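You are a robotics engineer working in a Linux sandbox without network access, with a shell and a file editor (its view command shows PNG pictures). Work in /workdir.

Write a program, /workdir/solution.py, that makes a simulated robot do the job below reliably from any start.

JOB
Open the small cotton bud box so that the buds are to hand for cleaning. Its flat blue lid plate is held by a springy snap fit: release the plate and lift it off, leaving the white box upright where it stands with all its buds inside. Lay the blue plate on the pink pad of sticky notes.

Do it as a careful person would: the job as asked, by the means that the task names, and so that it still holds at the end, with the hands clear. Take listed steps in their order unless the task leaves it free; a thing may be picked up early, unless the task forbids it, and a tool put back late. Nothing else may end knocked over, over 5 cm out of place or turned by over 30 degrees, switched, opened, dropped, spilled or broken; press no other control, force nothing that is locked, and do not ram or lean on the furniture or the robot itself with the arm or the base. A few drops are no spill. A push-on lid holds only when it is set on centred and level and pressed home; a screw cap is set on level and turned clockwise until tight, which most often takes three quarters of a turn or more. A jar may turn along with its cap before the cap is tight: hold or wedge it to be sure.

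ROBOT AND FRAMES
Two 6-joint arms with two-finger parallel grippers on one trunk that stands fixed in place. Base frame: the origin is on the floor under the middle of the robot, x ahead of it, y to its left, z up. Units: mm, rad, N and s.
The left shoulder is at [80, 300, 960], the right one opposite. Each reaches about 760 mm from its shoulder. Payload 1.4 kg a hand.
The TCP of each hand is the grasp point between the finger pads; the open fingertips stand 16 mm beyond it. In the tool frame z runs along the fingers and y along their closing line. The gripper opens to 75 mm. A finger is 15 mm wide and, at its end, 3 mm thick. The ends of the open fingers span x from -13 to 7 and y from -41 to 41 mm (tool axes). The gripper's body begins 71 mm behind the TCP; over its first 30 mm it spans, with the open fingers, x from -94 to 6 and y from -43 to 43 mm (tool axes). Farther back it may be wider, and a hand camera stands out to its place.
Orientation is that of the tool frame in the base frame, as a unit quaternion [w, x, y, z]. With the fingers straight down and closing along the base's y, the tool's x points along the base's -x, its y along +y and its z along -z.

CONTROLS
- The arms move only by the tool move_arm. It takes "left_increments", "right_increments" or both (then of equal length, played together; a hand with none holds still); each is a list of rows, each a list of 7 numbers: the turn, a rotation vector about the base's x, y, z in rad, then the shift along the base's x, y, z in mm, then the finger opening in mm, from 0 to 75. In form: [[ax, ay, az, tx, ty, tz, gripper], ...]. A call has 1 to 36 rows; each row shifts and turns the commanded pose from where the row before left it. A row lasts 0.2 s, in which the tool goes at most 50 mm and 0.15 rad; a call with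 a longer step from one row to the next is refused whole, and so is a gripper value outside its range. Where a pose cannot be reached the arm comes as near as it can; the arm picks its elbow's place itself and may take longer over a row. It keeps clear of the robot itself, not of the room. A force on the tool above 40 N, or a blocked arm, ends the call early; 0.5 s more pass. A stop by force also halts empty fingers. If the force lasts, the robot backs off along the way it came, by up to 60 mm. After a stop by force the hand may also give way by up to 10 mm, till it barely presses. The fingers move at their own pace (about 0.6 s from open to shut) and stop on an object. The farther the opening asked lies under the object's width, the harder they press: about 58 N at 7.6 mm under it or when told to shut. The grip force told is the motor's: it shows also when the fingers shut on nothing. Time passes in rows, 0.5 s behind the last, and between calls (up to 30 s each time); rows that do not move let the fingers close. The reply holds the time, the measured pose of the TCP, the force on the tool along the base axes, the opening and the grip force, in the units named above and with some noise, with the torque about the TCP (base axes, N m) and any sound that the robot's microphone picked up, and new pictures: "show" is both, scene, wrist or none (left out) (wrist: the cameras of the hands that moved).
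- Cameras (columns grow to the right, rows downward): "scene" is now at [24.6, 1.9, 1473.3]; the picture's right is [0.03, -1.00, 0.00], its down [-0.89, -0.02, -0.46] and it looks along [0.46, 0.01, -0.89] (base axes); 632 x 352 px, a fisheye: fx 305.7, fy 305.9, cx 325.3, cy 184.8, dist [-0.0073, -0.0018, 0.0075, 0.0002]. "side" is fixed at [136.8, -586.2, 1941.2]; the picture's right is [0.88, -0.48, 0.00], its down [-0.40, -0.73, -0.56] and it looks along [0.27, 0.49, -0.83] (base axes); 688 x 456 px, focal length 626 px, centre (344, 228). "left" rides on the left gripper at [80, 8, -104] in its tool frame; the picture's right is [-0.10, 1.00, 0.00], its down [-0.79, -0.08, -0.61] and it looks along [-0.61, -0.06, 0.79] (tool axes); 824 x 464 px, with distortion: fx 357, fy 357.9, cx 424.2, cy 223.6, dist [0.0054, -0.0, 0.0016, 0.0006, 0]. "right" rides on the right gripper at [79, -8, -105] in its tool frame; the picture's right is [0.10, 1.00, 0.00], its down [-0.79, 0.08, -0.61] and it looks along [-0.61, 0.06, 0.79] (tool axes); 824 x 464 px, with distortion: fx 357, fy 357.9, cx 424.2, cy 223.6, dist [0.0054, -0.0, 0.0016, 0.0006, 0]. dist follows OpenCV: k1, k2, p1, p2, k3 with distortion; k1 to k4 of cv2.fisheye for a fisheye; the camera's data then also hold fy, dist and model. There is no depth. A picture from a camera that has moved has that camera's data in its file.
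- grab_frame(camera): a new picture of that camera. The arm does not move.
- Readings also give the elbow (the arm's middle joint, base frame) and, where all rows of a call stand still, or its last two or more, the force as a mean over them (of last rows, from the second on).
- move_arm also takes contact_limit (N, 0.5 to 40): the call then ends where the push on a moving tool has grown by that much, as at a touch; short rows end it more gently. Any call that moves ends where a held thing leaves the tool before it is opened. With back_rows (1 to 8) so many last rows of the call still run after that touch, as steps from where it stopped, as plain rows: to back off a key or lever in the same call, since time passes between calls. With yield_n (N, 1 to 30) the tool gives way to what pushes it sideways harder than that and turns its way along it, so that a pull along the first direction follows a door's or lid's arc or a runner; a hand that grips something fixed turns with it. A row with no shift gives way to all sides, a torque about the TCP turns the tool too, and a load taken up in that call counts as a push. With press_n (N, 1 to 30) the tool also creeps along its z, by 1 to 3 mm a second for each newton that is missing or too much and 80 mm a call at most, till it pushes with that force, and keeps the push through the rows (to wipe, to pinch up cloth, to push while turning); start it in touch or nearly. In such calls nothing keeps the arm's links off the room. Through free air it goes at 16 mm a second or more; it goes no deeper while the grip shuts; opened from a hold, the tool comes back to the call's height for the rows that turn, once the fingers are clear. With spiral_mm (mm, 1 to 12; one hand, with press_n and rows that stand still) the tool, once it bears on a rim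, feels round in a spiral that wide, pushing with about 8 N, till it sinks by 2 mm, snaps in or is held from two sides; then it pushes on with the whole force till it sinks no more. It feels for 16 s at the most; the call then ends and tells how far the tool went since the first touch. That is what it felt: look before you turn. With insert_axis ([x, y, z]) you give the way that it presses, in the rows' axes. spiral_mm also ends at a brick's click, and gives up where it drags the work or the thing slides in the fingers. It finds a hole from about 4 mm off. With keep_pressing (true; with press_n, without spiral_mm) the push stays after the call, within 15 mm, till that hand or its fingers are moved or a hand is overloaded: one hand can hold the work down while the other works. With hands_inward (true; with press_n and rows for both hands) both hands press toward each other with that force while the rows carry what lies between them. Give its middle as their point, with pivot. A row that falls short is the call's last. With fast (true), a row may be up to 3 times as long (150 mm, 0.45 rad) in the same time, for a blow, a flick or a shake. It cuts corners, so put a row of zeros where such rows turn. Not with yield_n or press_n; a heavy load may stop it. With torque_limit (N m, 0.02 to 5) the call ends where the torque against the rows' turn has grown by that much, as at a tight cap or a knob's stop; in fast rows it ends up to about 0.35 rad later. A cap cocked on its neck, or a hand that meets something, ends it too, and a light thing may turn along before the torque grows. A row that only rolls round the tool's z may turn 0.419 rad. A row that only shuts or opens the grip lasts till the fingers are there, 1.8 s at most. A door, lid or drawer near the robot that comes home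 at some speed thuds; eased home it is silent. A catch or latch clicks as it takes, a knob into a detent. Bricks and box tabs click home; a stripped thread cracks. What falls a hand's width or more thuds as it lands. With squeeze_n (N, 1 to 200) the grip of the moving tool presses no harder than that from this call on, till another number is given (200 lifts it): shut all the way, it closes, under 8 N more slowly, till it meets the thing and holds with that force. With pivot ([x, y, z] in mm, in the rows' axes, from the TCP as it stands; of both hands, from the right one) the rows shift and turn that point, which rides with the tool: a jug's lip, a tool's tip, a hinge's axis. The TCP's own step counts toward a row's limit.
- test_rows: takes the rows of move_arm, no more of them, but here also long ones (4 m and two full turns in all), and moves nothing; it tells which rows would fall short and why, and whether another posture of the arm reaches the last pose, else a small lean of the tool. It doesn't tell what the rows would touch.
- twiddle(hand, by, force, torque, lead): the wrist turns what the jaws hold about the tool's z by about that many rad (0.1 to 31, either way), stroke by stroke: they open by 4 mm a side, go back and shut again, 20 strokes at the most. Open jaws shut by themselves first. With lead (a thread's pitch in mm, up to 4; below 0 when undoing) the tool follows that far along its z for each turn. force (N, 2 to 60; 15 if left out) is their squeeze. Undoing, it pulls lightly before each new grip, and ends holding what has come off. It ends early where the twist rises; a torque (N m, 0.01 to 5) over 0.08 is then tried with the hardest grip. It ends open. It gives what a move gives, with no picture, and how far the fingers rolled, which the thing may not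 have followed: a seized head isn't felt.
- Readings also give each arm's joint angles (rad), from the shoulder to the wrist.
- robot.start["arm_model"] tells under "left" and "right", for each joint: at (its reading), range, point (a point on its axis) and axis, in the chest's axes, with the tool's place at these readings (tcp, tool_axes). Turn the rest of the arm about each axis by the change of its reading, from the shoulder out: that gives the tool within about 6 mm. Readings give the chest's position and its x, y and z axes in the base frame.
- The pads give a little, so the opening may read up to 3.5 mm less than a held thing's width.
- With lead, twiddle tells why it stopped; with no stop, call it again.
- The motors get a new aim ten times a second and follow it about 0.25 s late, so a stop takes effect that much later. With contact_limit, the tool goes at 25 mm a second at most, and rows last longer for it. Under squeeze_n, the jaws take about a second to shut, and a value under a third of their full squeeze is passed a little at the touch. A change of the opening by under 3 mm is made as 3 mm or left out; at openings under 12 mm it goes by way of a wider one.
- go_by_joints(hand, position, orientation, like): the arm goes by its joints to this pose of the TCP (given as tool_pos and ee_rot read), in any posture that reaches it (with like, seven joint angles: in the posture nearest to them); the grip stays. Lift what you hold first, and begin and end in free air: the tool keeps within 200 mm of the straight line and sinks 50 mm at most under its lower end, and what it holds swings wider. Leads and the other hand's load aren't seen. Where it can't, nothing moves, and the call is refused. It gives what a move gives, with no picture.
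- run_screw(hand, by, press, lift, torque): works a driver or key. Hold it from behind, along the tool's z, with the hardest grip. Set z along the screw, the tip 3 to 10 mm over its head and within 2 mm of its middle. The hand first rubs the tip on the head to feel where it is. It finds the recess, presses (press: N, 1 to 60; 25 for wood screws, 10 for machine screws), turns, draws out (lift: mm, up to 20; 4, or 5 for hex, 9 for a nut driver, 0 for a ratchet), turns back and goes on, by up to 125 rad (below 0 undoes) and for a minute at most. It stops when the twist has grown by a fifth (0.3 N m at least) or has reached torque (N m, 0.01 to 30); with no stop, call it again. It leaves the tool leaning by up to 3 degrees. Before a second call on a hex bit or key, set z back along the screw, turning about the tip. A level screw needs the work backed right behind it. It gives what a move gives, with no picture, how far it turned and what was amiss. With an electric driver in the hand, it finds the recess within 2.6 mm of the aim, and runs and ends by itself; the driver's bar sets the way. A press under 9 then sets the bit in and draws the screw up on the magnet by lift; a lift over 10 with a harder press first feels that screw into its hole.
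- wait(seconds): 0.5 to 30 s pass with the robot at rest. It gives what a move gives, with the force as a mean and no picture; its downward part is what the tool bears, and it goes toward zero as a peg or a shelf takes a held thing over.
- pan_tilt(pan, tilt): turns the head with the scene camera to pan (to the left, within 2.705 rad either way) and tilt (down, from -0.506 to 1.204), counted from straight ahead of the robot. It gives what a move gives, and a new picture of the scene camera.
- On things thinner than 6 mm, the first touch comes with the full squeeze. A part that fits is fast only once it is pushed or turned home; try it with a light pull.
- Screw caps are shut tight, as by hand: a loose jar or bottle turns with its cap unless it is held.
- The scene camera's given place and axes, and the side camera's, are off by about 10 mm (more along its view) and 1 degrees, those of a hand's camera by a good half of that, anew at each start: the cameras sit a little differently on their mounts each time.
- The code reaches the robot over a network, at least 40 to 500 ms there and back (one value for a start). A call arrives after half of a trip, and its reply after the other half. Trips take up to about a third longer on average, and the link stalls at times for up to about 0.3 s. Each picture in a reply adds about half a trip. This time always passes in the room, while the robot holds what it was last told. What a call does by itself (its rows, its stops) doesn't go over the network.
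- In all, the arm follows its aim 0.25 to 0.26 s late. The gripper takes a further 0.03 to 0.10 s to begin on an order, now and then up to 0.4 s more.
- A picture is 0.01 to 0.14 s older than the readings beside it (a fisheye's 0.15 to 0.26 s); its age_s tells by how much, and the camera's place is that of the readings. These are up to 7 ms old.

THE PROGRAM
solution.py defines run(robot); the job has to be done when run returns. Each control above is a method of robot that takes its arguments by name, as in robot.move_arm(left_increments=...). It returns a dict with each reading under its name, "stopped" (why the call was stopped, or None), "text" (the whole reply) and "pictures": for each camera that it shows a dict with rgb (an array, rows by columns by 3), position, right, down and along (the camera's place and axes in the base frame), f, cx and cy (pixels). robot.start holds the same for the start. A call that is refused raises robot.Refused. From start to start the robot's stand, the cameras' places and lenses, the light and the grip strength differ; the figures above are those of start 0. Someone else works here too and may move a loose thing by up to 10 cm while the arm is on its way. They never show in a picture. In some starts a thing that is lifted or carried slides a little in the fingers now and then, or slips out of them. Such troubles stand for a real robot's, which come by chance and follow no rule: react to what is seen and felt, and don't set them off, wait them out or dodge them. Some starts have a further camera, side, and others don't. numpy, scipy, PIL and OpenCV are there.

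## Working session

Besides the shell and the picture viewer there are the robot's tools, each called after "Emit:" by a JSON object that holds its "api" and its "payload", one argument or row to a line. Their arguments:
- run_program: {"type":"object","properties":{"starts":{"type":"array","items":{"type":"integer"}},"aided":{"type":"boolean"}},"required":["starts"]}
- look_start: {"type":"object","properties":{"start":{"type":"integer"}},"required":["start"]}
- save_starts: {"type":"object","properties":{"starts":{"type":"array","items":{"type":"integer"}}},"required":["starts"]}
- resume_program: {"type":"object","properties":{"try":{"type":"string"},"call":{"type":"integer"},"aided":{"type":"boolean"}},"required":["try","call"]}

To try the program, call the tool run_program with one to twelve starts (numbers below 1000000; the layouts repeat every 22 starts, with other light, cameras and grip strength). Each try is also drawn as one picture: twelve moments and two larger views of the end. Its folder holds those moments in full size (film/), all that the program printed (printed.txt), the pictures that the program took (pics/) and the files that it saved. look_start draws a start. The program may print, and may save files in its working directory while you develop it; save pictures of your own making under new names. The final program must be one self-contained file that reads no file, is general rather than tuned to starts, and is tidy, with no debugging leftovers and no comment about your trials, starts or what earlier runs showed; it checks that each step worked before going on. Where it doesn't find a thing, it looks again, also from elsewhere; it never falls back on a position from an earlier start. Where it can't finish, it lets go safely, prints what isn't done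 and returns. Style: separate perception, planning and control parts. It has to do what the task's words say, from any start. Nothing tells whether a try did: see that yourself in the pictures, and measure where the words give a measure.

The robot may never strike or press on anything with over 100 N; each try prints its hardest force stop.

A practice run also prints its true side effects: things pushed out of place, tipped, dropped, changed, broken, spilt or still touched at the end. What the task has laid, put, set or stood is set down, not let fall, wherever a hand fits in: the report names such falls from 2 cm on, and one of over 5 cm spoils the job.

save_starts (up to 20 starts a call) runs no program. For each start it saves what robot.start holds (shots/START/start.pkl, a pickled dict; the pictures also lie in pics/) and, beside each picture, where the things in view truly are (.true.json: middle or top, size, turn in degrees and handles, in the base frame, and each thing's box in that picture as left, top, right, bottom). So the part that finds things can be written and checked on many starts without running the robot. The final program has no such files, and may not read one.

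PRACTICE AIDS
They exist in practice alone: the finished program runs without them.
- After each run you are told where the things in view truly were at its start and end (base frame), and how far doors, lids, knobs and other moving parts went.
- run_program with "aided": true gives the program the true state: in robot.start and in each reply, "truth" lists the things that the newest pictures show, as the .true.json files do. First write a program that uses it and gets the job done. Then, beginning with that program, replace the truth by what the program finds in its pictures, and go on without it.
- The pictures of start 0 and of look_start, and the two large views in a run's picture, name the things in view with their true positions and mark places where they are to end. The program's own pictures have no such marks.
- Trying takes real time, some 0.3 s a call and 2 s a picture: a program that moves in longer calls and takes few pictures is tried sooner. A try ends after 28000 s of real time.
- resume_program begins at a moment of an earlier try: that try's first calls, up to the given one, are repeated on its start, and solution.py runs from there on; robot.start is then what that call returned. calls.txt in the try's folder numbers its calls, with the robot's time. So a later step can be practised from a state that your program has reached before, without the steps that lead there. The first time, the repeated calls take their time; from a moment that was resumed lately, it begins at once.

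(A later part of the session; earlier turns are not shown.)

View /workdir/m0.png

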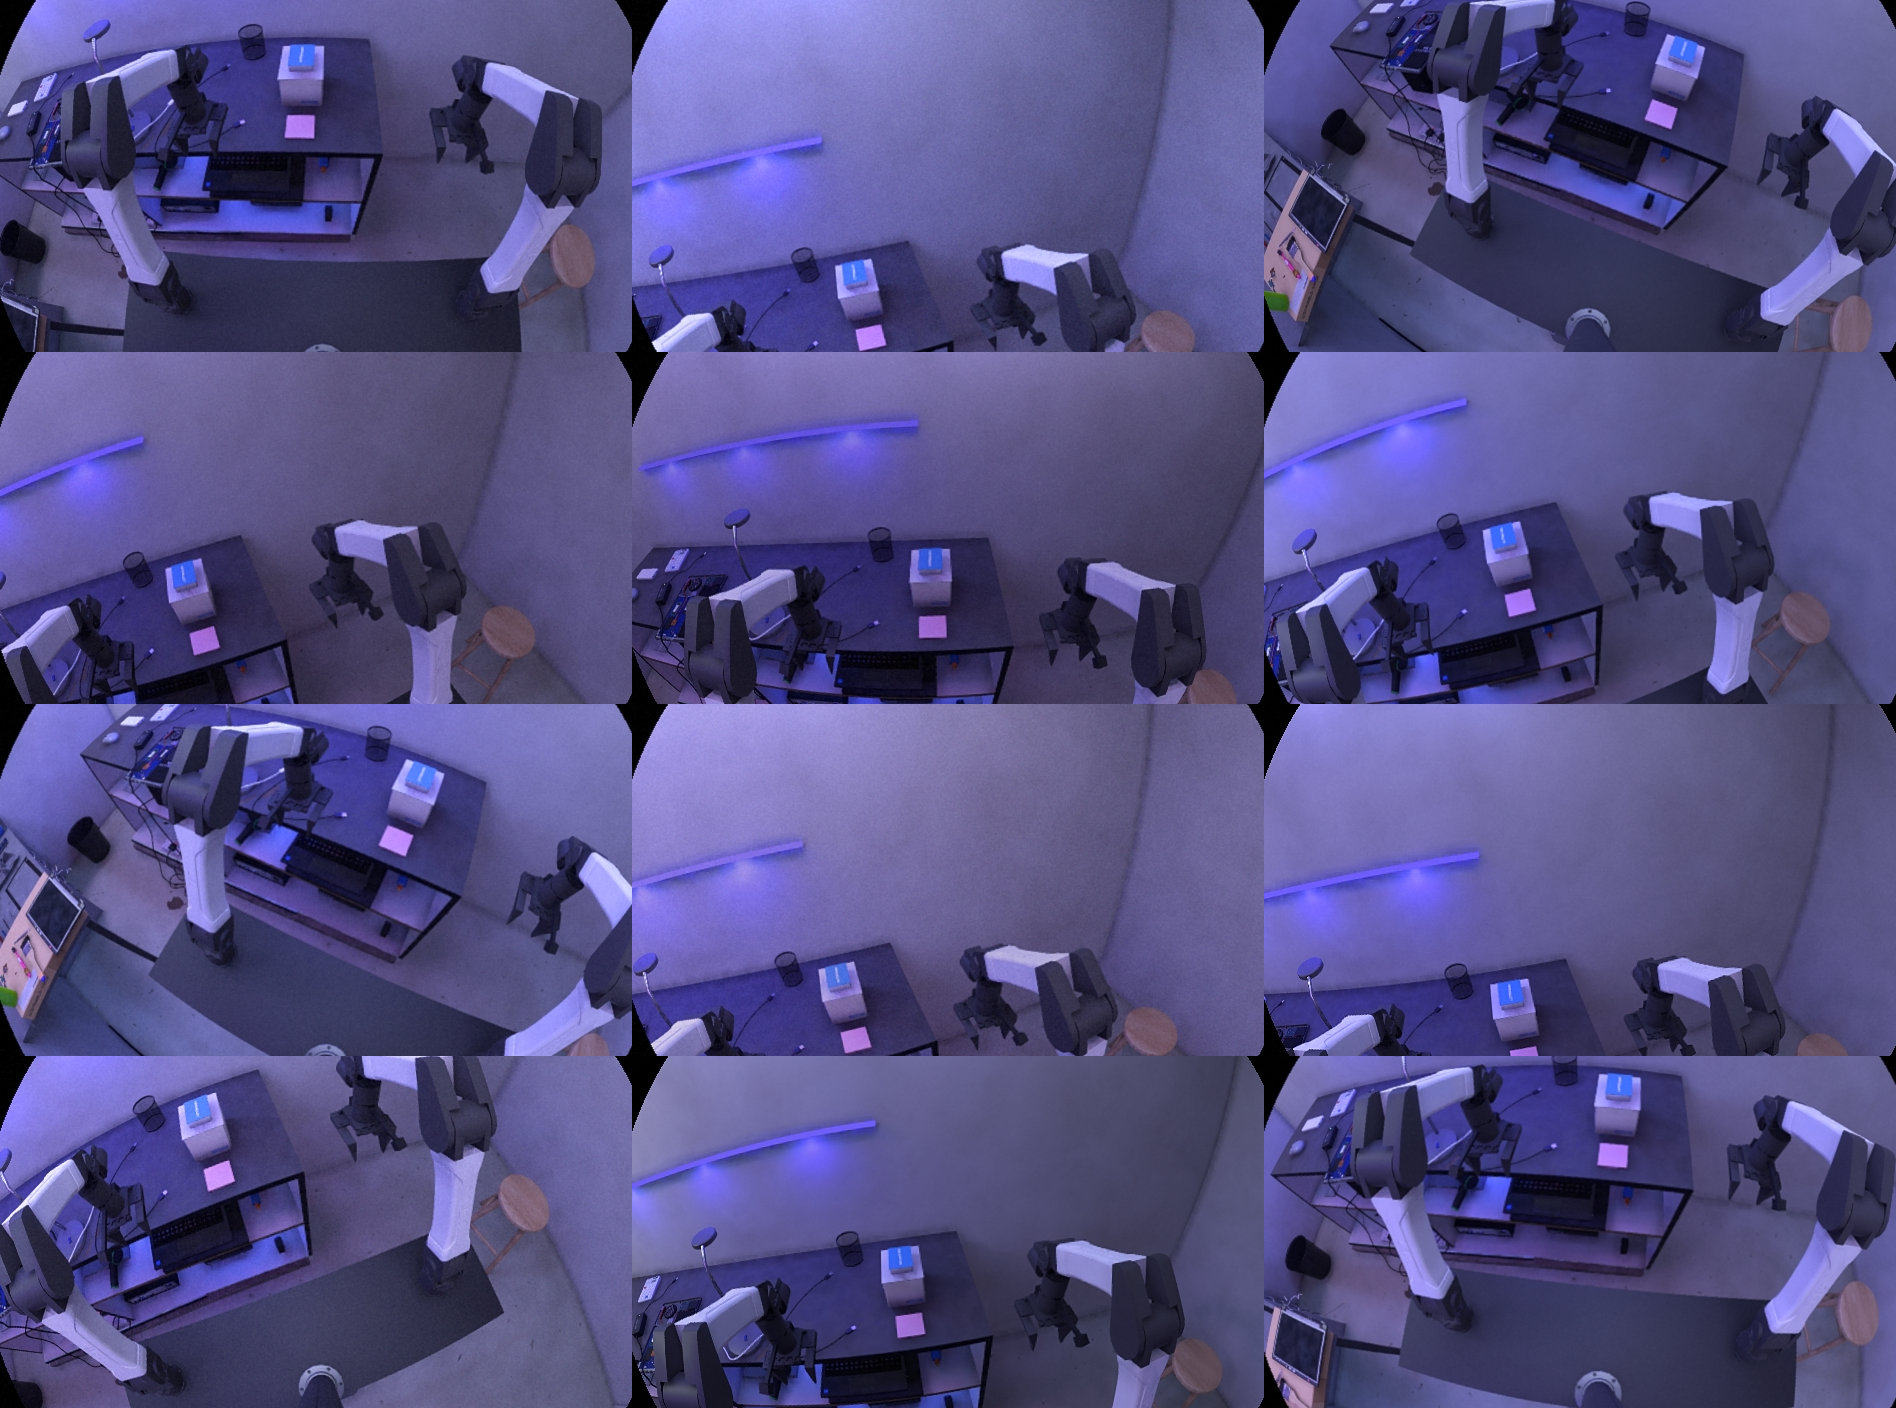

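```bash
cd /workdir; cat > kin.py <<'E'
import pickle, numpy as np
from scipy.spatial.transform import Rotation as Rot
from scipy.optimize import least_squares
S=pickle.load(open('/workdir/shots/0/start.pkl','rb'))
M=S['arm_model']; CH=np.array([0,0,960.])
def fk(hand,q,pts=False):
    m=M[hand]; R=np.eye(3); t=np.zeros(3); P=[]
    for i in range(7):
        a=np.array(m['axis'][i],float); p=np.array(m['point'][i])
        P.append(R@p+t+CH)
        if not a.any(): continue
        Ri=Rot.from_rotvec(a/np.linalg.norm(a)*(q[i]-m['at'][i])).as_matrix()
        t=t+R@(p-Ri@p); R=R@Ri
    pos=R@np.array(m['tcp'])+t+CH; ax=R@np.array(m['tool_axes']).T
    return (pos,ax,P) if pts else (pos,ax)
def tool(pitch,yaw=0,roll=0):
    # pitch: deg below the horizontal
    R0=np.array([[0,0,1],[0,1,0],[-1,0,0]],float)
    return Rot.from_euler('z',yaw,degrees=True).as_matrix()@Rot.from_euler('y',pitch,degrees=True).as_matrix()@R0@Rot.from_euler('z',roll,degrees=True).as_matrix()
IDX=[0,1,3,4,5,6]
def ik(hand,pos,R,q0=None,tries=1):
    m=M[hand]; lo=np.array(m['range'])[IDX,0]; hi=np.array(m['range'])[IDX,1]
    best=None; rng=np.random.default_rng(0)
    for k in range(tries):
        x0=np.array(q0 if q0 is not None else m['at'])[IDX] if k==0 else rng.uniform(lo,hi)
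        def f(x):
            q=np.zeros(7); q[IDX]=x; p,a=fk(hand,q)
            return np.r_[p-pos,200*Rot.from_matrix(a@R.T).as_rotvec()]
        r=least_squares(f,np.clip(x0,lo+1e-3,hi-1e-3),bounds=(lo,hi),max_nfev=60)
        e=np.linalg.norm(r.fun)
        if best is None or e<best[0]-0.1:
            q=np.zeros(7); q[IDX]=r.x; best=(e,q)
        if e<0.1: break
    return best
if __name__=='__main__':
    np.set_printoptions(precision=2,suppress=True,linewidth=150)
    for hand in ['left','right']:
      for pos in [(680,70,930),(730,20,930),(700,20,930)]:
        for roll in [0,180]:
          for pitch in [-15,0,15,30,45,60]:
            e,q=ik(hand,np.array(pos),tool(pitch,0,roll),tries=4)
            print(hand,pos,roll,pitch,round(e,1),q)
E
time python3 kin.py
```

```text
left (680, 70, 930) 0 -15 0.0 [ 0.47  1.08  0.    1.51 -1.31  2.03 -0.13]
left (680, 70, 930) 0 0 0.0 [ 0.47  0.92  0.    1.52 -0.86  2.04  0.  ]
left (680, 70, 930) 0 15 0.0 [ 0.45  0.86  0.    1.34 -0.34  2.01  0.13]
left (680, 70, 930) 0 30 0.0 [0.43 0.95 0.   0.95 0.24 1.94 0.23]
left (680, 70, 930) 0 45 14.9 [0.41 1.25 0.   0.24 0.85 1.85 0.28]
left (680, 70, 930) 0 60 52.5 [0.38 1.24 0.   0.24 0.97 1.75 0.31]
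left (680, 70, 930) 180 -15 157.4 [ 0.58  1.95  0.    0.24 -1.45  2.47  2.06]
left (680, 70, 930) 180 0 158.2 [ 0.67  1.48  0.    0.24  0.72  2.65 -2.06]
left (680, 70, 930) 180 15 141.5 [ 0.65  1.42  0.    0.24  0.87  2.49 -2.06]
left (680, 70, 930) 180 30 129.4 [ 0.63  1.37  0.    0.24  1.01  2.33 -2.06]
left (680, 70, 930) 180 45 123.5 [ 0.6   1.32  0.    0.24  1.12  2.16 -2.06]
left (680, 70, 930) 180 60 125.5 [ 0.57  1.28  0.    0.24  1.21  1.99 -2.06]
left (730, 20, 930) 0 -15 0.0 [ 0.51  1.33  0.    0.96 -1.01  2.06 -0.14]
left (730, 20, 930) 0 0 0.0 [ 0.51  1.19  0.    0.97 -0.58  2.08  0.  ]
left (730, 20, 930) 0 15 0.0 [0.49 1.23 0.   0.63 0.01 2.05 0.14]
left (730, 20, 930) 0 30 23.1 [0.47 1.35 0.   0.24 0.47 1.96 0.22]
left (730, 20, 930) 0 45 57.3 [0.44 1.31 0.   0.24 0.64 1.86 0.28]
left (730, 20, 930) 0 60 93.2 [0.42 1.29 0.   0.24 0.77 1.77 0.32]
left (730, 20, 930) 180 -15 167.6 [ 0.57  1.9   0.    0.24 -1.22  2.34  2.06]
left (730, 20, 930) 180 0 166.3 [ 0.67  1.48  0.    0.24  0.56  2.49 -2.06]
left (730, 20, 930) 180 15 149.9 [ 0.65  1.44  0.    0.24  0.69  2.36 -2.06]
left (730, 20, 930) 180 30 139.8 [ 0.63  1.4   0.    0.24  0.81  2.22 -2.06]
left (730, 20, 930) 180 45 137.4 [ 0.61  1.36  0.    0.24  0.91  2.07 -2.06]
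left (730, 20, 930) 180 60 143.2 [ 0.58  1.32  0.    0.24  1.    1.91 -2.06]
left (700, 20, 930) 0 -15 0.0 [ 0.54  1.22  0.    1.2  -1.15  2.09 -0.15]
left (700, 20, 930) 0 0 0.0 [ 0.53  1.07  0.    1.21 -0.71  2.1   0.  ]
left (700, 20, 930) 0 15 0.0 [ 0.52  1.04  0.    0.99 -0.16  2.07  0.15]
left (700, 20, 930) 0 30 5.1 [0.49 1.32 0.   0.24 0.57 1.99 0.26]
left (700, 20, 930) 0 45 40.0 [0.47 1.29 0.   0.24 0.73 1.88 0.31]
left (700, 20, 930) 0 60 76.2 [0.44 1.27 0.   0.24 0.86 1.78 0.35]
left (700, 20, 930) 180 -15 157.5 [ 0.61  1.92  0.    0.24 -1.33  2.42  2.06]
left (700, 20, 930) 180 0 156.5 [ 0.7   1.48  0.    0.24  0.64  2.58 -2.06]
left (700, 20, 930) 180 15 139.2 [ 0.69  1.44  0.    0.24  0.77  2.44 -2.06]
left (700, 20, 930) 180 30 128.1 [ 0.67  1.39  0.    0.24  0.89  2.28 -2.06]
left (700, 20, 930) 180 45 124.4 [ 0.64  1.34  0.    0.24  1.    2.12 -2.06]
left (700, 20, 930) 180 60 129.0 [ 0.61  1.31  0.    0.24  1.09  1.95 -2.06]
right (680, 70, 930) 0 -15 0.0 [ 0.69  1.4   0.    0.83 -0.99  2.23 -0.21]
right (680, 70, 930) 0 0 0.0 [ 0.68  1.24  0.    0.86 -0.53  2.25 -0.  ]
right (680, 70, 930) 0 15 0.0 [0.67 1.35 0.   0.38 0.17 2.21 0.2 ]
right (680, 70, 930) 0 30 27.7 [0.63 1.35 0.   0.24 0.49 2.08 0.31]
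right (680, 70, 930) 0 45 59.9 [0.6  1.31 0.   0.24 0.66 1.96 0.38]
right (680, 70, 930) 0 60 93.7 [0.57 1.28 0.   0.24 0.8  1.83 0.44]
right (680, 70, 930) 180 -15 149.0 [ 0.73  1.9   0.    0.24 -1.26  2.44  2.06]
right (680, 70, 930) 180 0 149.2 [ 0.82  1.49  0.    0.24  0.62  2.58 -2.06]
right (680, 70, 930) 180 15 130.5 [ 0.8   1.45  0.    0.24  0.72  2.44 -2.06]
right (680, 70, 930) 180 30 119.0 [ 0.78  1.4   0.    0.24  0.83  2.28 -2.06]
right (680, 70, 930) 180 45 116.1 [ 0.75  1.36  0.    0.24  0.93  2.12 -2.06]
right (680, 70, 930) 180 60 122.3 [ 0.72  1.32  0.    0.24  1.02  1.94 -2.06]
right (730, 20, 930) 0 -15 0.0 [ 0.57  1.46  0.    0.67 -0.88  2.12 -0.16]
right (730, 20, 930) 0 0 0.0 [ 0.57  1.32  0.    0.7  -0.45  2.14  0.  ]
right (730, 20, 930) 0 15 8.0 [0.55 1.43 0.   0.24 0.18 2.09 0.15]
right (730, 20, 930) 0 30 36.9 [0.52 1.37 0.   0.24 0.42 1.99 0.24]
right (730, 20, 930) 0 45 69.8 [0.5  1.33 0.   0.24 0.59 1.89 0.3 ]
right (730, 20, 930) 0 60 104.6 [0.47 1.3  0.   0.24 0.73 1.79 0.36]
right (730, 20, 930) 180 -15 167.0 [ 0.61  1.88  0.    0.24 -1.18  2.33  2.06]
right (730, 20, 930) 180 0 166.8 [ 0.71  1.49  0.    0.24  0.53  2.47 -2.06]
right (730, 20, 930) 180 15 149.9 [ 0.69  1.45  0.    0.24  0.65  2.35 -2.06]
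right (730, 20, 930) 180 30 139.9 [ 0.67  1.41  0.    0.24  0.76  2.21 -2.06]
right (730, 20, 930) 180 45 138.0 [ 0.65  1.37  0.    0.24  0.86  2.05 -2.06]
right (730, 20, 930) 180 60 144.2 [ 0.62  1.33  0.    0.24  0.95  1.89 -2.06]
right (700, 20, 930) 0 -15 0.0 [ 0.6   1.31  0.    1.   -1.05  2.15 -0.18]
right (700, 20, 930) 0 0 0.0 [ 0.59  1.16  0.    1.02 -0.61  2.16  0.  ]
right (700, 20, 930) 0 15 0.0 [ 0.58  1.18  0.    0.72 -0.02  2.13  0.17]
right (700, 20, 930) 0 30 19.2 [0.55 1.34 0.   0.24 0.51 2.03 0.27]
right (700, 20, 930) 0 45 52.8 [0.52 1.3  0.   0.24 0.68 1.91 0.33]
right (700, 20, 930) 0 60 87.9 [0.49 1.28 0.   0.24 0.81 1.8  0.38]
right (700, 20, 930) 180 -15 155.8 [ 0.65  1.9   0.    0.24 -1.28  2.41  2.06]
right (700, 20, 930) 180 0 155.1 [ 0.75  1.49  0.    0.24  0.61  2.56 -2.06]
right (700, 20, 930) 180 15 137.4 [ 0.73  1.44  0.    0.24  0.73  2.42 -2.06]
right (700, 20, 930) 180 30 126.3 [ 0.71  1.4   0.    0.24  0.84  2.27 -2.06]
right (700, 20, 930) 180 45 123.3 [ 0.68  1.35  0.    0.24  0.95  2.11 -2.06]
right (700, 20, 930) 180 60 128.9 [ 0.65  1.32  0.    0.24  1.04  1.94 -2.06]
real	0m6.062s
user	0m6.093s
sys	0m0.080s
```

```bash
cd /workdir; cat > devlib.py <<'E'
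import numpy as np, cv2, pickle
from scipy.spatial.transform import Rotation as Rot
np.set_printoptions(precision=2,suppress=True,linewidth=160)
def tool(pitch,yaw=0,roll=0):
    R0=np.array([[0,0,1],[0,1,0],[-1,0,0]],float)
    return Rot.from_euler('z',yaw,degrees=True).as_matrix()@Rot.from_euler('y',pitch,degrees=True).as_matrix()@R0@Rot.from_euler('z',roll,degrees=True).as_matrix()
def q2m(q): return Rot.from_quat([q[1],q[2],q[3],q[0]]).as_matrix()
def ypr(R):
    R0=np.array([[0,0,1],[0,1,0],[-1,0,0]],float)
    y,p,r=Rot.from_matrix(R@R0.T).as_euler('ZYX',degrees=True); return np.array([p,y,r])
class Dev:
    def __init__(s,robot):
        s.r=robot; s.last=robot.start; s.n=0
        s.grip={h:min(75,float(robot.start[h+'_grip_width'])) for h in ('left','right')}
        s.cmd={h:s.pose(h) for h in ('left','right')}
    def pose(s,h): return np.array(s.last[h+'_tool_pos'],float), q2m(s.last[h+'_ee_rot'])
    def rep(s,h,tag=''):
        p,R=s.pose(h); L=s.last
        print(tag,h,'t',L['time_s'],'pos',p,'pyr',ypr(R),'cmd',s.cmd[h][0],'F',L[h+'_wrist_force'],'w',L[h+'_grip_width'],'gf',L[h+'_grip_force'],'stop',L['stopped'], [l for l in L['text'].split('\n') if 'sound' in l.lower() or 'heard' in l.lower()])
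    def go(s,h,pos=None,R=None,grip=None,step=30,rstep=0.12,hold=0,**kw):
        p0,R0=s.cmd[h]
        pos=p0 if pos is None else np.array(pos,float); R=R0 if R is None else R
        if grip is not None: s.grip[h]=grip
        w=Rot.from_matrix(R@R0.T).as_rotvec(); d=pos-p0
        n=max(1,int(np.ceil(max(np.linalg.norm(d)/step,np.linalg.norm(w)/rstep))))
        rows=[[*(w/n),*(d/n),s.grip[h]] for i in range(n)]+[[0]*6+[s.grip[h]]]*hold
        rows=[[float(x) for x in r] for r in rows]
        for i in range(0,len(rows),36):
            s.last=s.r.move_arm(**{h+'_increments':rows[i:i+36]},**kw)
            if s.last['stopped']: break
        s.cmd[h]=(pos,R) if not s.last['stopped'] else s.pose(h)
        s.rep(h); return s.last
    def pic(s,cam,name=None):
        r=s.r.grab_frame(camera=cam); p=r['pictures'][cam]
        if name:
            pickle.dump({'pic':p,'read':{k:v for k,v in s.last.items() if k!='pictures'}},open(name+'.pkl','wb'))
        return p
E
cat > body.py <<'E'
def run(robot):
    d=Dev(robot)
    print([m for m in dir(robot) if not m.startswith('_')])
    r=robot.pan_tilt(pan=0.05,tilt=0.8); print(r['text'])
    d.go('left',(400,300,1000))
    print(d.last['text'])
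    d.go('left',(520,70,1020),tool(55))
    d.pic('left','a1')
    d.go('left',(590,70,1000),tool(45))
    d.pic('left','a2')
    d.go('left',(590,70,960),tool(30))
    d.pic('left','a3')
    d.go('left',(615,70,935),tool(20))
    d.pic('left','a4'); d.pic('scene'); d.pic('side')
    d.go('right',(400,-300,1000))
    d.go('right',(480,-180,1000),tool(45,80))
    d.pic('right','a5')
    d.go('right',(520,-130,960),tool(35,80))
    d.pic('right','a6')
    d.go('right',(590,-50,970),tool(30,50))
    d.pic('right','a7'); d.pic('scene'); d.pic('side')
E
cat devlib.py body.py > solution.py
```

```text
(no output)
```

Emit:
{"api": "run_program", "payload": {
  "starts": [0]
}}

```text
start 0: the program ran to its end; ended at 17 s after 21 calls; force stops 0; side effects: none; picture: runs/004_start0/film.png
truly, at the start (base frame, mm): cotton bud box middle [680.0, 70.0, 921.0], turned 0.0 degrees; black USB plug middle [543.0, 243.0, 804.0], turned -59.0 degrees; black USB lead middle [568.0, 411.0, 802.0]; sticky notes middle [530.0, 70.0, 805.0], turned 0.0 degrees; second white USB plug middle [644.0, 489.0, 804.0], turned -23.0 degrees; white USB lead middle [524.0, 605.0, 809.0]; toner tub lid middle [680.0, 70.0, 907.0], turned 0.0 degrees; cotton bud box lid middle [680.0, 70.0, 932.0], turned 0.0 degrees; beige toner tub middle [680.0, 70.0, 853.0], turned 0.0 degrees; inspection lamp middle [600.0, 623.0, 955.0], turned 20.0 degrees; second black USB plug middle [786.0, 334.0, 804.0], turned -42.0 degrees; dark grey laptop middle [564.0, 280.0, 521.0], turned -90.0 degrees; black laptop lid middle [568.0, 242.0, 510.0], turned to -0.0 degrees (shut 0.0, open 135.0); black laptop middle [568.0, 242.0, 497.0], turned -91.0 degrees
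truly, at the end (base frame, mm): cotton bud box middle [680.0, 70.0, 921.0], turned 0.0 degrees; cotton bud box lid middle [680.0, 70.0, 932.0], turned 0.0 degrees; toner tub lid middle [680.0, 70.0, 907.0], turned 0.0 degrees; beige toner tub middle [680.0, 70.0, 853.0], turned 0.0 degrees; sticky notes middle [530.0, 70.0, 805.0], turned 0.0 degrees; black USB plug middle [543.0, 243.0, 804.0], turned -59.0 degrees; pen pot middle [860.0, 250.0, 849.0], turned 0.0 degrees; second black USB plug middle [786.0, 334.0, 804.0], turned -42.0 degrees; black USB lead middle [568.0, 411.0, 802.0]; glue gun middle [632.0, -29.0, 505.0], turned 0.0 degrees; second white USB plug middle [644.0, 489.0, 804.0], turned -23.0 degrees
truly, parts that move: black laptop lid turns from 0 (shut) to 135 (open) degrees: -0 at the start, -0 to -0 on the way, -0 at the end
7, 1.044, 1.569, -0.003]
left_elbow: [197.9, 299.0, 1195.9]
right_tool_pos: [396.3, -302.7, 884.3]
right_ee_rot: [-0.002, 0.0, 1.0, -0.003]
right_wrist_force: [0.6, 0.7, 0.4]
right_moment: [-0.03, 0.03, -0.01]
right_grip_width: 75.0
right_grip_force: 0.1
right_joint angles: [-0.005, 0.468, 0.0, 1.628, 1.047, 1.576, -0.005]
right_elbow: [199.0, -300.8, 1195.9]
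chest position: [-0.1, 0.0, 959.9]
chest axes: [[1.0, 0.0, 0.0], [0.0, 1.0, 0.0], [0.0, 0.0, 1.0]]
head pan, tilt: [0.051, 0.801]
 left t 2.7 pos [397.6 298.9 995. ] pyr [  89.74 -153.72 -153.15] cmd [ 400.  300. 1000.] F [-4.2, 0.1, -4.0] w 75.0 gf 0.1 stop None []
time_s: 2.7
left_tool_pos: [397.6, 298.9, 995.0]
left_ee_rot: [-0.002, 0.005, 1.0, -0.001]
left_wrist_force: [-4.2, 0.1, -4.0]
left_moment: [0.01, -0.05, -0.04]
left_grip_width: 75.0
left_grip_force: 0.1
left_joint angles: [0.003, 0.442, 0.0, 1.223, 1.48, 1.571, -0.007]
left_elbow: [192.9, 299.0, 1199.0]
right_tool_pos: [396.3, -302.7, 884.3]
right_ee_rot: [-0.002, 0.0, 1.0, -0.003]
right_wrist_force: [0.1, -0.4, -0.1]
right_moment: [0.01, 0.03, -0.01]
right_grip_width: 75.0
right_grip_force: 0.1
right_joint angles: [-0.005, 0.468, 0.0, 1.628, 1.047, 1.576, -0.005]
right_elbow: [199.0, -300.8, 1195.9]
left joints allow a turn about the tool's z of: [2.094, -2.094]
chest position: [-0.1, 0.0, 959.9]
chest axes: [[1.0, 0.0, 0.0], [0.0, 1.0, 0.0], [0.0, 0.0, 1.0]]
head pan, tilt: [0.051, 0.801]
 left t 5.1 pos [ 517.9   68.5 1024.3] pyr [55.09 -0.75 -0.39] cmd [ 520.   70. 1020.] F [-9.3, 6.8, -5.6] w 75.0 gf 0.1 stop None []
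 left t 6.4 pos [ 585.7   67.7 1002.9] pyr [45.33 -0.97 -0.84] cmd [ 590.   70. 1000.] F [-11.8, 5.5, -4.0] w 75.0 gf 0.0 stop None []
 left t 7.6 pos [591.   68.2 953.9] pyr [30.67 -0.07  0.07] cmd [590.  70. 960.] F [6.3, -4.0, 1.8] w 75.0 gf 0.1 stop None []
 left t 8.9 pos [613.   66.1 944.9] pyr [19.53 -0.6  -0.6 ] cmd [615.  70. 935.] F [2.7, -0.6, 2.4] w 75.0 gf 0.0 stop None []
 right t 10.6 pos [ 399.2 -301.3 1001.4] pyr [  89.64 -108.38 -108.49] cmd [ 400. -300. 1000.] F [-8.5, -0.7, -3.9] w 75.0 gf 0.0 stop None []
 right t 14.0 pos [ 479.5 -182.  1001.5] pyr [44.99 79.29 -0.52] cmd [ 480. -180. 1000.] F [-3.8, 0.0, -1.5] w 75.0 gf 0.1 stop None []
 right t 15.2 pos [ 521.  -132.7  963. ] pyr [34.98 79.26 -0.86] cmd [ 520. -130.  960.] F [7.6, -0.6, 1.4] w 75.0 gf 0.0 stop None []
 right t 16.9 pos [589.  -51.5 969.6] pyr [30.08 50.12  0.13] cmd [590. -50. 970.] F [-8.4, -3.7, -1.1] w 75.0 gf 0.0 stop None []
```

```bash
cd /workdir; ls -R runs/004_start0; head -5 runs/004_start0/printed.txt; cat runs/004_start0/calls.txt
```

```text
runs/004_start0:
a1.pkl
a2.pkl
a3.pkl
a4.pkl
a5.pkl
a6.pkl
a7.pkl
calls.txt
film
film.png
pics
printed.txt
solution.py

runs/004_start0/film:
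00_0s.png
01_1s.png
02_1s.png
03_6s.png
04_6s.png
05_9s.png
06_9s.png
07_15s.png
08_15s.png
09_17s.png
10_17s.png
11_17s.png

runs/004_start0/pics:
000_left.json
000_left.png
000_right.json
000_right.png
000_scene.json
000_scene.png
000_side.json
000_side.png
001_scene.json
001_scene.png
004_left.json
004_left.png
007_left.json
007_left.png
009_left.json
009_left.png
011_left.json
011_left.png
012_scene.json
012_scene.png
013_side.json
013_side.png
016_right.json
016_right.png
019_right.json
019_right.png
021_right.json
021_right.png
022_scene.json
022_scene.png
023_side.json
023_side.png
['Refused', 'start']
time_s: 1.3
left_tool_pos: [398.6, 297.6, 885.6]
left_ee_rot: [0.003, 0.005, 1.0, -0.001]
left_wrist_force: [0.7, -0.1, -0.2]
1 1.3 s pan_tilt
2 2.7 s move_arm
3 5.1 s move_arm
4 5.1 s grab_frame
5 6.4 s move_arm
6 6.4 s grab_frame
7 7.6 s move_arm
8 7.7 s grab_frame
9 8.9 s move_arm
10 9.0 s grab_frame
11 9.1 s grab_frame
12 9.2 s grab_frame
13 10.6 s move_arm
14 14.0 s move_arm
15 14.0 s grab_frame
16 15.2 s move_arm
17 15.3 s grab_frame
18 16.9 s move_arm
19 17.0 s grab_frame
20 17.1 s grab_frame
21 17.2 s grab_frame
```

View /workdir/runs/004_start0/film.png

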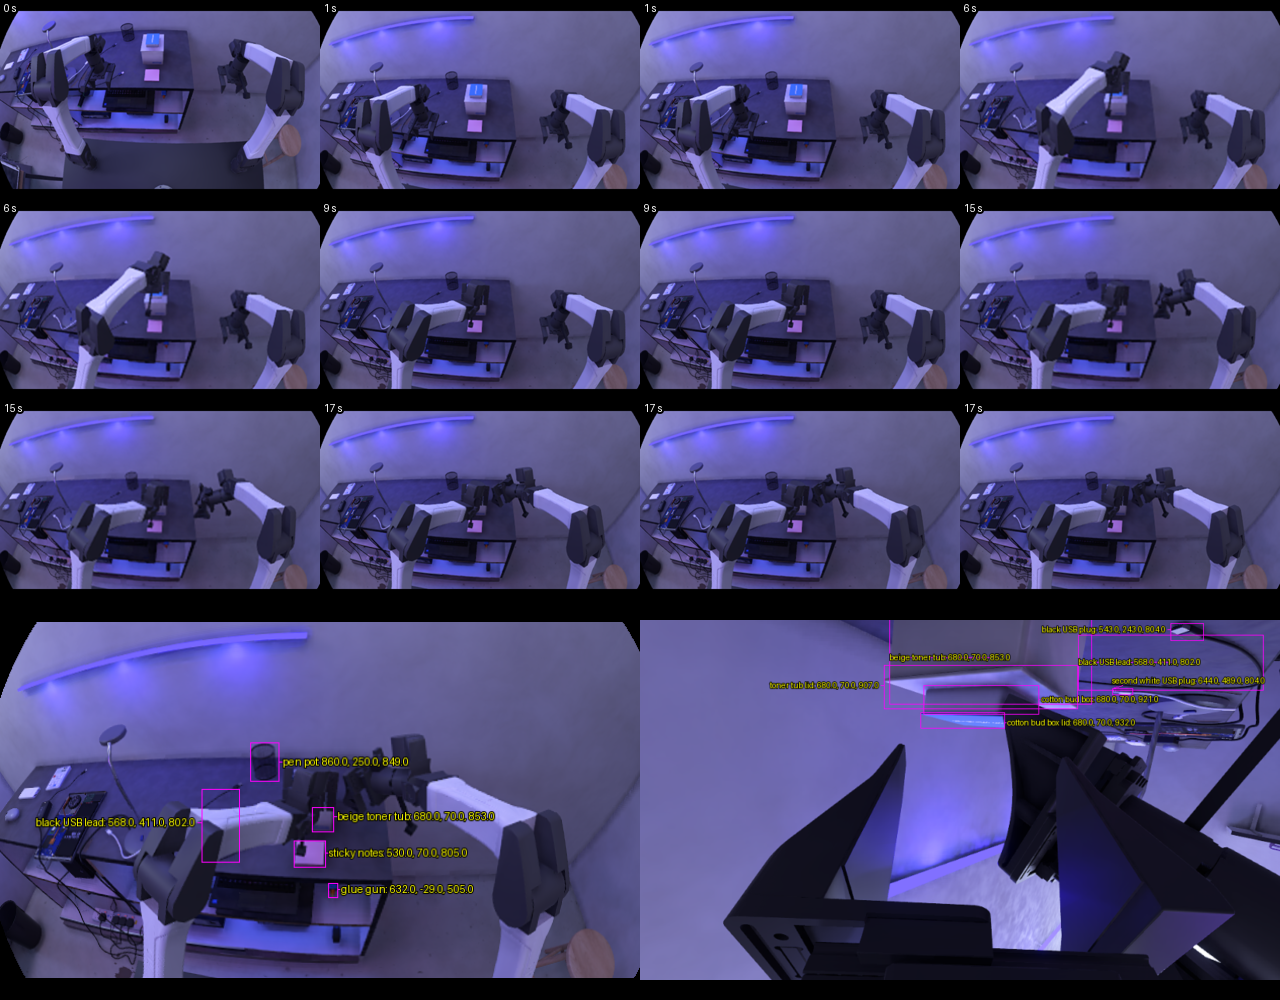

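```bash
cd /workdir; cat > mont.py <<'E'
import sys, cv2, numpy as np
# mont.py out cols [flags r=rot180, gN gamma] files...
out=sys.argv[1]; cols=int(sys.argv[2]); fl=sys.argv[3]; fs=sys.argv[4:]
ims=[]
for f in fs:
    i=cv2.imread(f)
    if 'r' in fl and ('left' in f or 'right' in f): i=i[::-1,::-1].copy()
    if 'g' in fl: i=(255*(i/255.)**0.6).astype(np.uint8)
    i=cv2.resize(i,(824,464),interpolation=cv2.INTER_CUBIC) if i.shape[:2]!=(464,824) else i
    cv2.putText(i,f.split('/')[-1],(5,15),0,0.5,(0,255,255),1)
    ims.append(i)
while len(ims)%cols: ims.append(np.zeros_like(ims[0]))
m=np.vstack([np.hstack(ims[r:r+cols]) for r in range(0,len(ims),cols)])
if 'h' in fl: m=cv2.resize(m,None,fx=0.6,fy=0.6,interpolation=cv2.INTER_AREA)
cv2.imwrite(out,m)
E
P=runs/004_start0/pics; python3 mont.py m0.png 2 rg $P/004_left.png $P/007_left.png $P/009_left.png $P/011_left.png $P/016_right.png $P/019_right.png
```

```text
(no output)
```

View /workdir/m0.png

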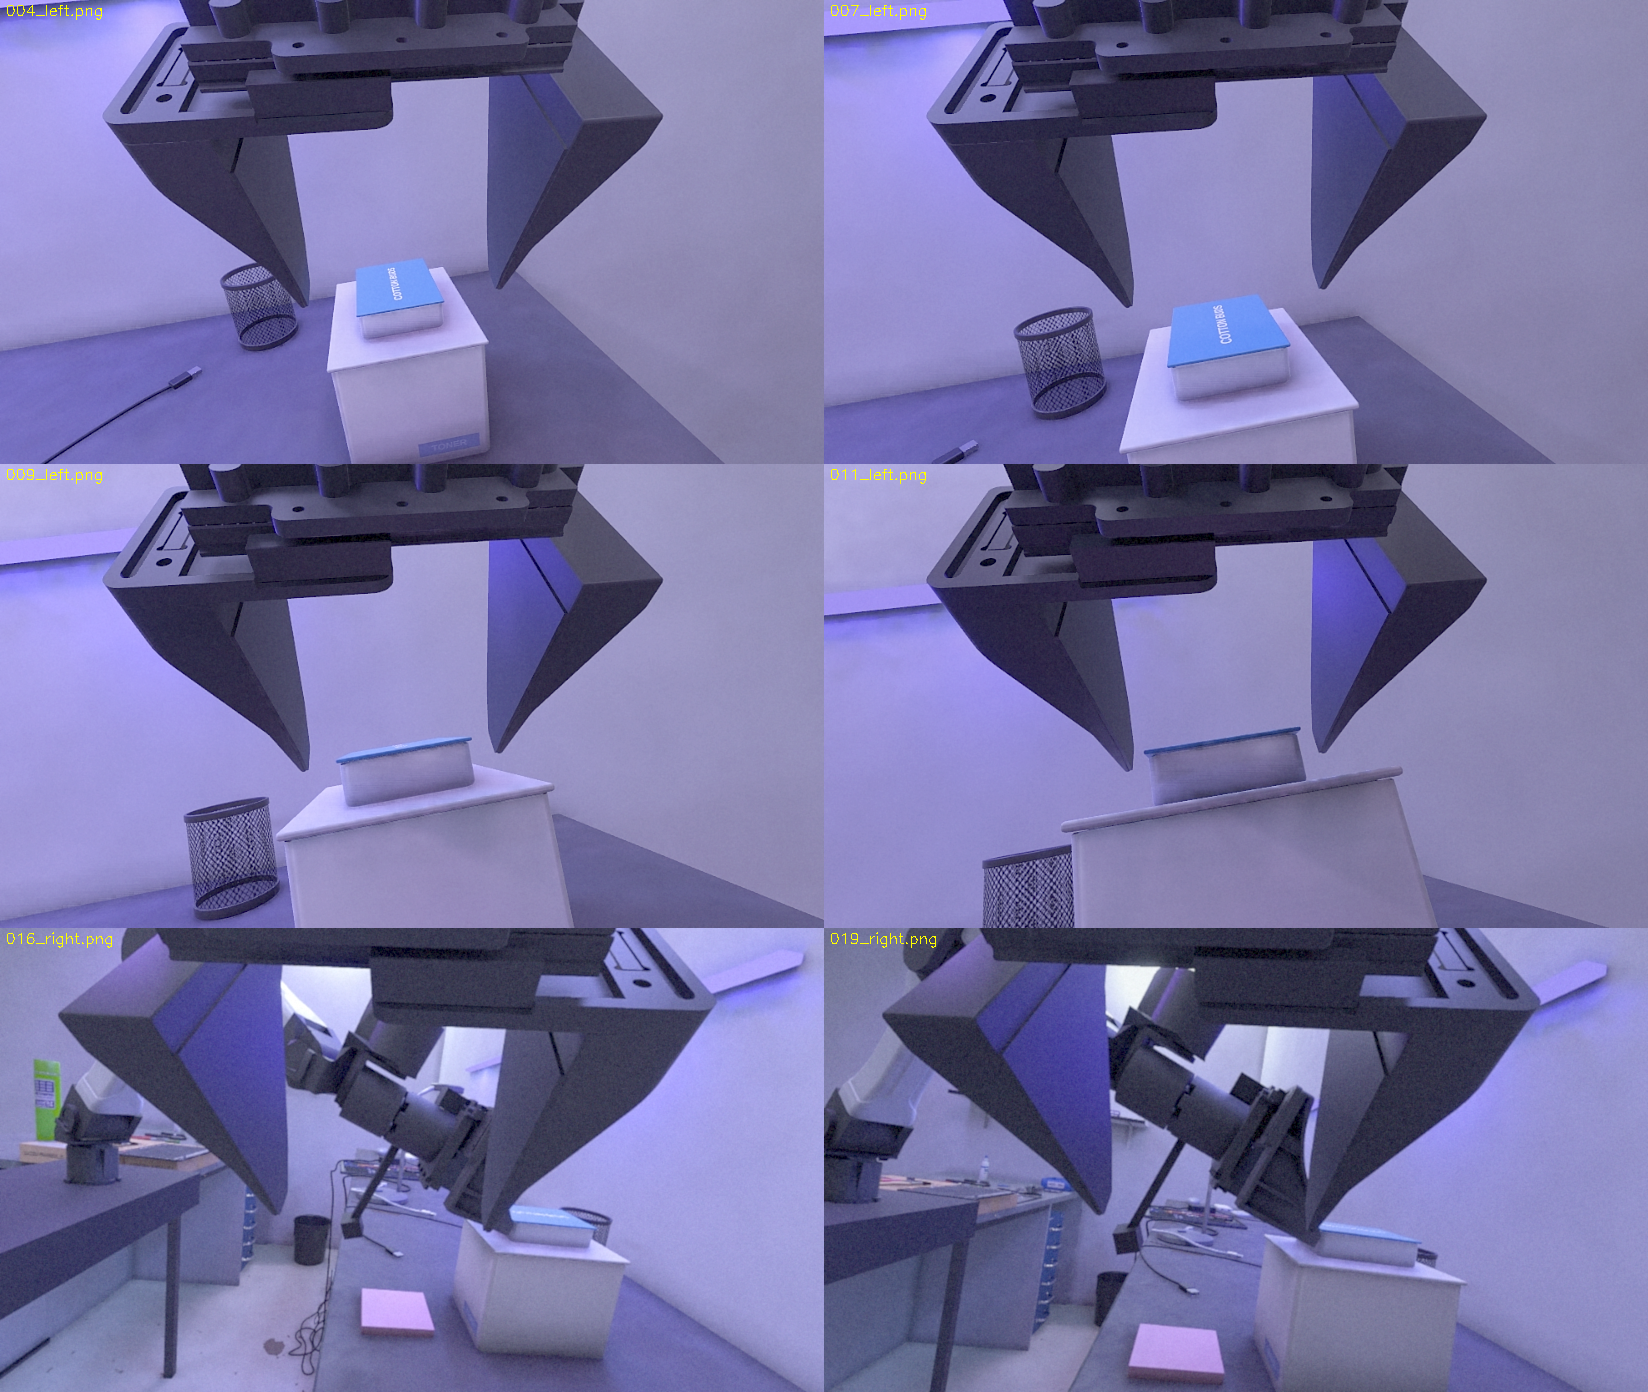

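```bash
cd /workdir; cat > vis.py <<'E'
import numpy as np, cv2, json, pickle
def load(path):
    j=json.load(open(path.replace('.png','.json'))); j['rgb']=cv2.imread(path)[...,::-1].copy()
    for k in ('position','right','down','along'): j[k]=np.array(j[k],float)
    return j
def project(p,X):
    X=np.atleast_2d(np.array(X,float)); R=np.array([p['right'],p['down'],p['along']]); c=(X-p['position'])@R.T
    K=np.array([[p['f'],0,p['cx']],[0,p.get('fy',p['f']),p['cy']],[0,0,1]])
    if p.get('model')=='fisheye':
        return cv2.fisheye.projectPoints(c[None],np.zeros(3),np.zeros(3),K,np.array(p['dist'],float))[0].reshape(-1,2)
    return cv2.projectPoints(c,np.zeros(3),np.zeros(3),K,np.array(p.get('dist',[0]*5),float))[0].reshape(-1,2)
def rect(c,sx,sy,z): return np.array([[c[0]+a*sx/2,c[1]+b*sy/2,z] for a,b in ((-1,-1),(-1,1),(1,1),(1,-1))])
E
python3 - <<'E'
import sys; sys.path.insert(0,'/workdir')
from vis import *
P='/workdir/runs/004_start0/pics/'
o=[]
for n in ['007_left','011_left','021_right']:
    p=load(P+n+'.png'); im=(255*(p['rgb'][...,::-1]/255.)**0.6).astype(np.uint8).copy()
    im=cv2.resize(im,None,fx=3,fy=3,interpolation=cv2.INTER_CUBIC)
    for r in [rect((680,70),92,68,934),rect((680,70),143,118,910)]:
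        cv2.polylines(im,[np.int32((project(p,r)+.5)*3)],True,(0,255,255),1)
    c=np.int32(project(p,(680,70,925))[0]*3)
    im=cv2.copyMakeBorder(im,300,300,600,600,0)
    o.append(im[c[1]+300-220:c[1]+300+220,c[0]+600-550:c[0]+600+550][::-1,::-1])
cv2.imwrite('/workdir/m0.png',np.vstack(o))
E
```

```text
(no output)
```

View /workdir/m0.png

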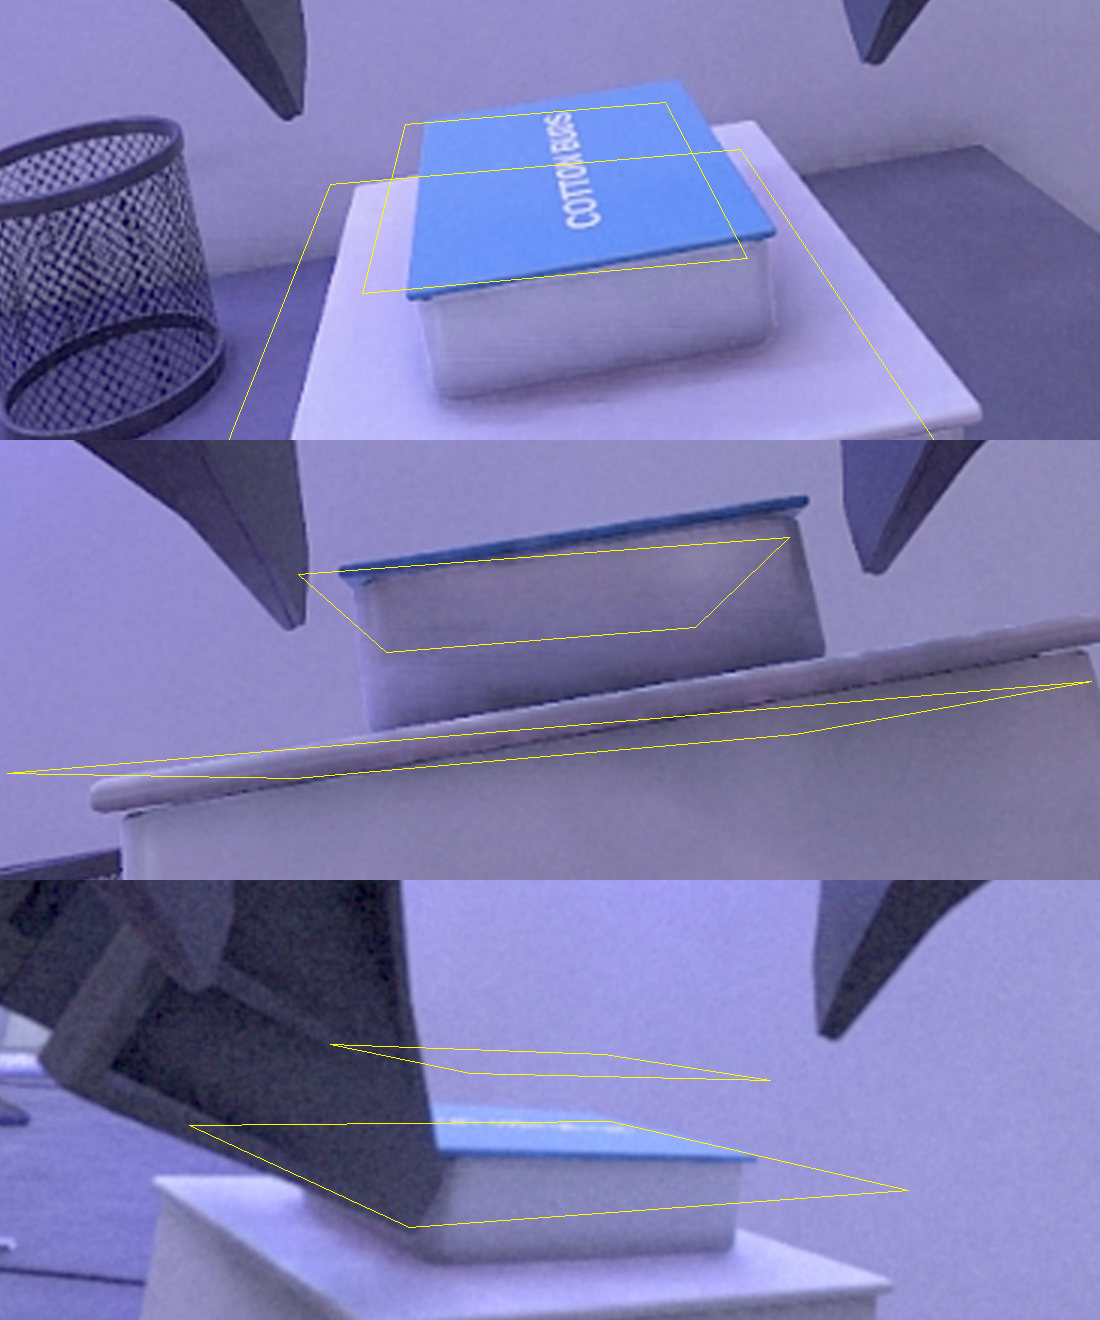

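```bash
cd /workdir; cat > pnp.py <<'E'
from vis import *
from scipy.spatial.transform import Rotation as Rot
from scipy.optimize import least_squares
from devlib import ypr,q2m
import sys
def solve(pk,pts,uv):
    d=pickle.load(open(pk,'rb')); p=d['pic']; 
    R0=np.array([p['right'],p['down'],p['along']]).T; c0=np.array(p['position'])
    def cam(x):
        R=Rot.from_rotvec(x[:3]).as_matrix()@R0; q=dict(p); q['position']=c0+x[3:]; q['right'],q['down'],q['along']=R.T; return q
    r=least_squares(lambda x:(project(cam(x),pts)-uv).ravel(),np.zeros(6),x_scale=[.01]*3+[3]*3)
    h='left' if np.linalg.norm(c0-d['read']['left_tool_pos'])<150 else 'right'
    dR=Rot.from_rotvec(r.x[:3]).as_matrix(); tp=np.array(d['read'][h+'_tool_pos']); tR=q2m(d['read'][h+'_ee_rot'])
    print('res',np.abs(r.fun).max(),'rot',np.degrees(r.x[:3]),'read',tp,ypr(tR),'true',c0+r.x[3:]+dR@(tp-c0),ypr(dR@tR))
if __name__=='__main__':
    p=load('runs/004_start0/pics/007_left.png'); c=np.int32(project(p,(680,70,925))[0]*3)
    z=np.array([(775,232),(408,295),(424,110),(678,81),(982,410),(755,121)],float)
    uv=(np.array([c[0]+549,c[1]+219])-z+.5)/3-.5
    pts=np.vstack([rect((680,70),92,68,934),rect((680,70),143,118,910)[[0,3]]])
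    solve('runs/004_start0/a2.pkl',pts,uv)
E
python3 pnp.py
```

```text
res 2.1353793835583588 rot [ 3.49  1.68 -1.27] read [ 585.7   67.7 1002.9] [45.33 -0.97 -0.84] true [ 582.94   71.67 1005.02] [47.    1.41  4.21]
```

```bash
cd /workdir; cat >> devlib.py <<'E'
    def truth(s,names=('cotton bud box','cotton bud box lid','beige toner tub','toner tub lid','sticky notes')):
        r=s.r.grab_frame(camera='side' if 'side' in s.r.start['pictures'] else 'scene')
        for t in r.get('truth',[]) if isinstance(r.get('truth'),list) else r.get('truth',{}).get('things',[]):
            if t['name'] in names: print('      ',t['name'],t['centre'],'yaw',t.get('yaw'),'tilt',t.get('tilt'),t.get('foot_top_z'))
    def settle(s,h,pos,R,n=2,**kw):
        """correct the command until the reading is at pos,R"""
        for i in range(n):
            p,Rm=s.pose(h); cp,cR=s.cmd[h]
            s.go(h,cp+np.array(pos)-p,R@Rm.T@cR,**kw)
E
cat > body.py <<'E'
def run(robot):
    d=Dev(robot)
    robot.pan_tilt(pan=0.05,tilt=0.8)
    d.go('left',(400,300,1000))
    d.go('right',(400,-300,1000))
    d.go('right',(520,-180,1000),tool(45,60))
    d.go('right',(620,-90,950),tool(25,60))
    dR=Rot.from_rotvec(np.radians([3.5,1.7,-1.3])).as_matrix()
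    off=np.array([-2.8,4,2])
    R=dR.T@tool(25)
    d.go('left',(520,70,1000),R)
    p=np.array([605,70,945])-off
    d.go('left',p,R); d.settle('left',p,R)
    d.pic('left','b1')
    p=np.array([665,70,938])-off
    d.go('left',d.cmd['left'][0]+[60,0,-3],step=6)
    d.pic('left','b2'); d.pic('right'); d.truth()
    d.settle('left',p,R,1)
    d.go('left',grip=0,hold=6,squeeze_n=15)
    d.pic('left','b3'); d.pic('right'); d.truth()
    d.go('left',d.cmd['left'][0]+[0,0,18],step=2)
    print(d.last['text'])
    d.pic('left','b4'); d.pic('right'); d.truth()
E
cat devlib.py body.py > solution.py
```

```text
(no output)
```

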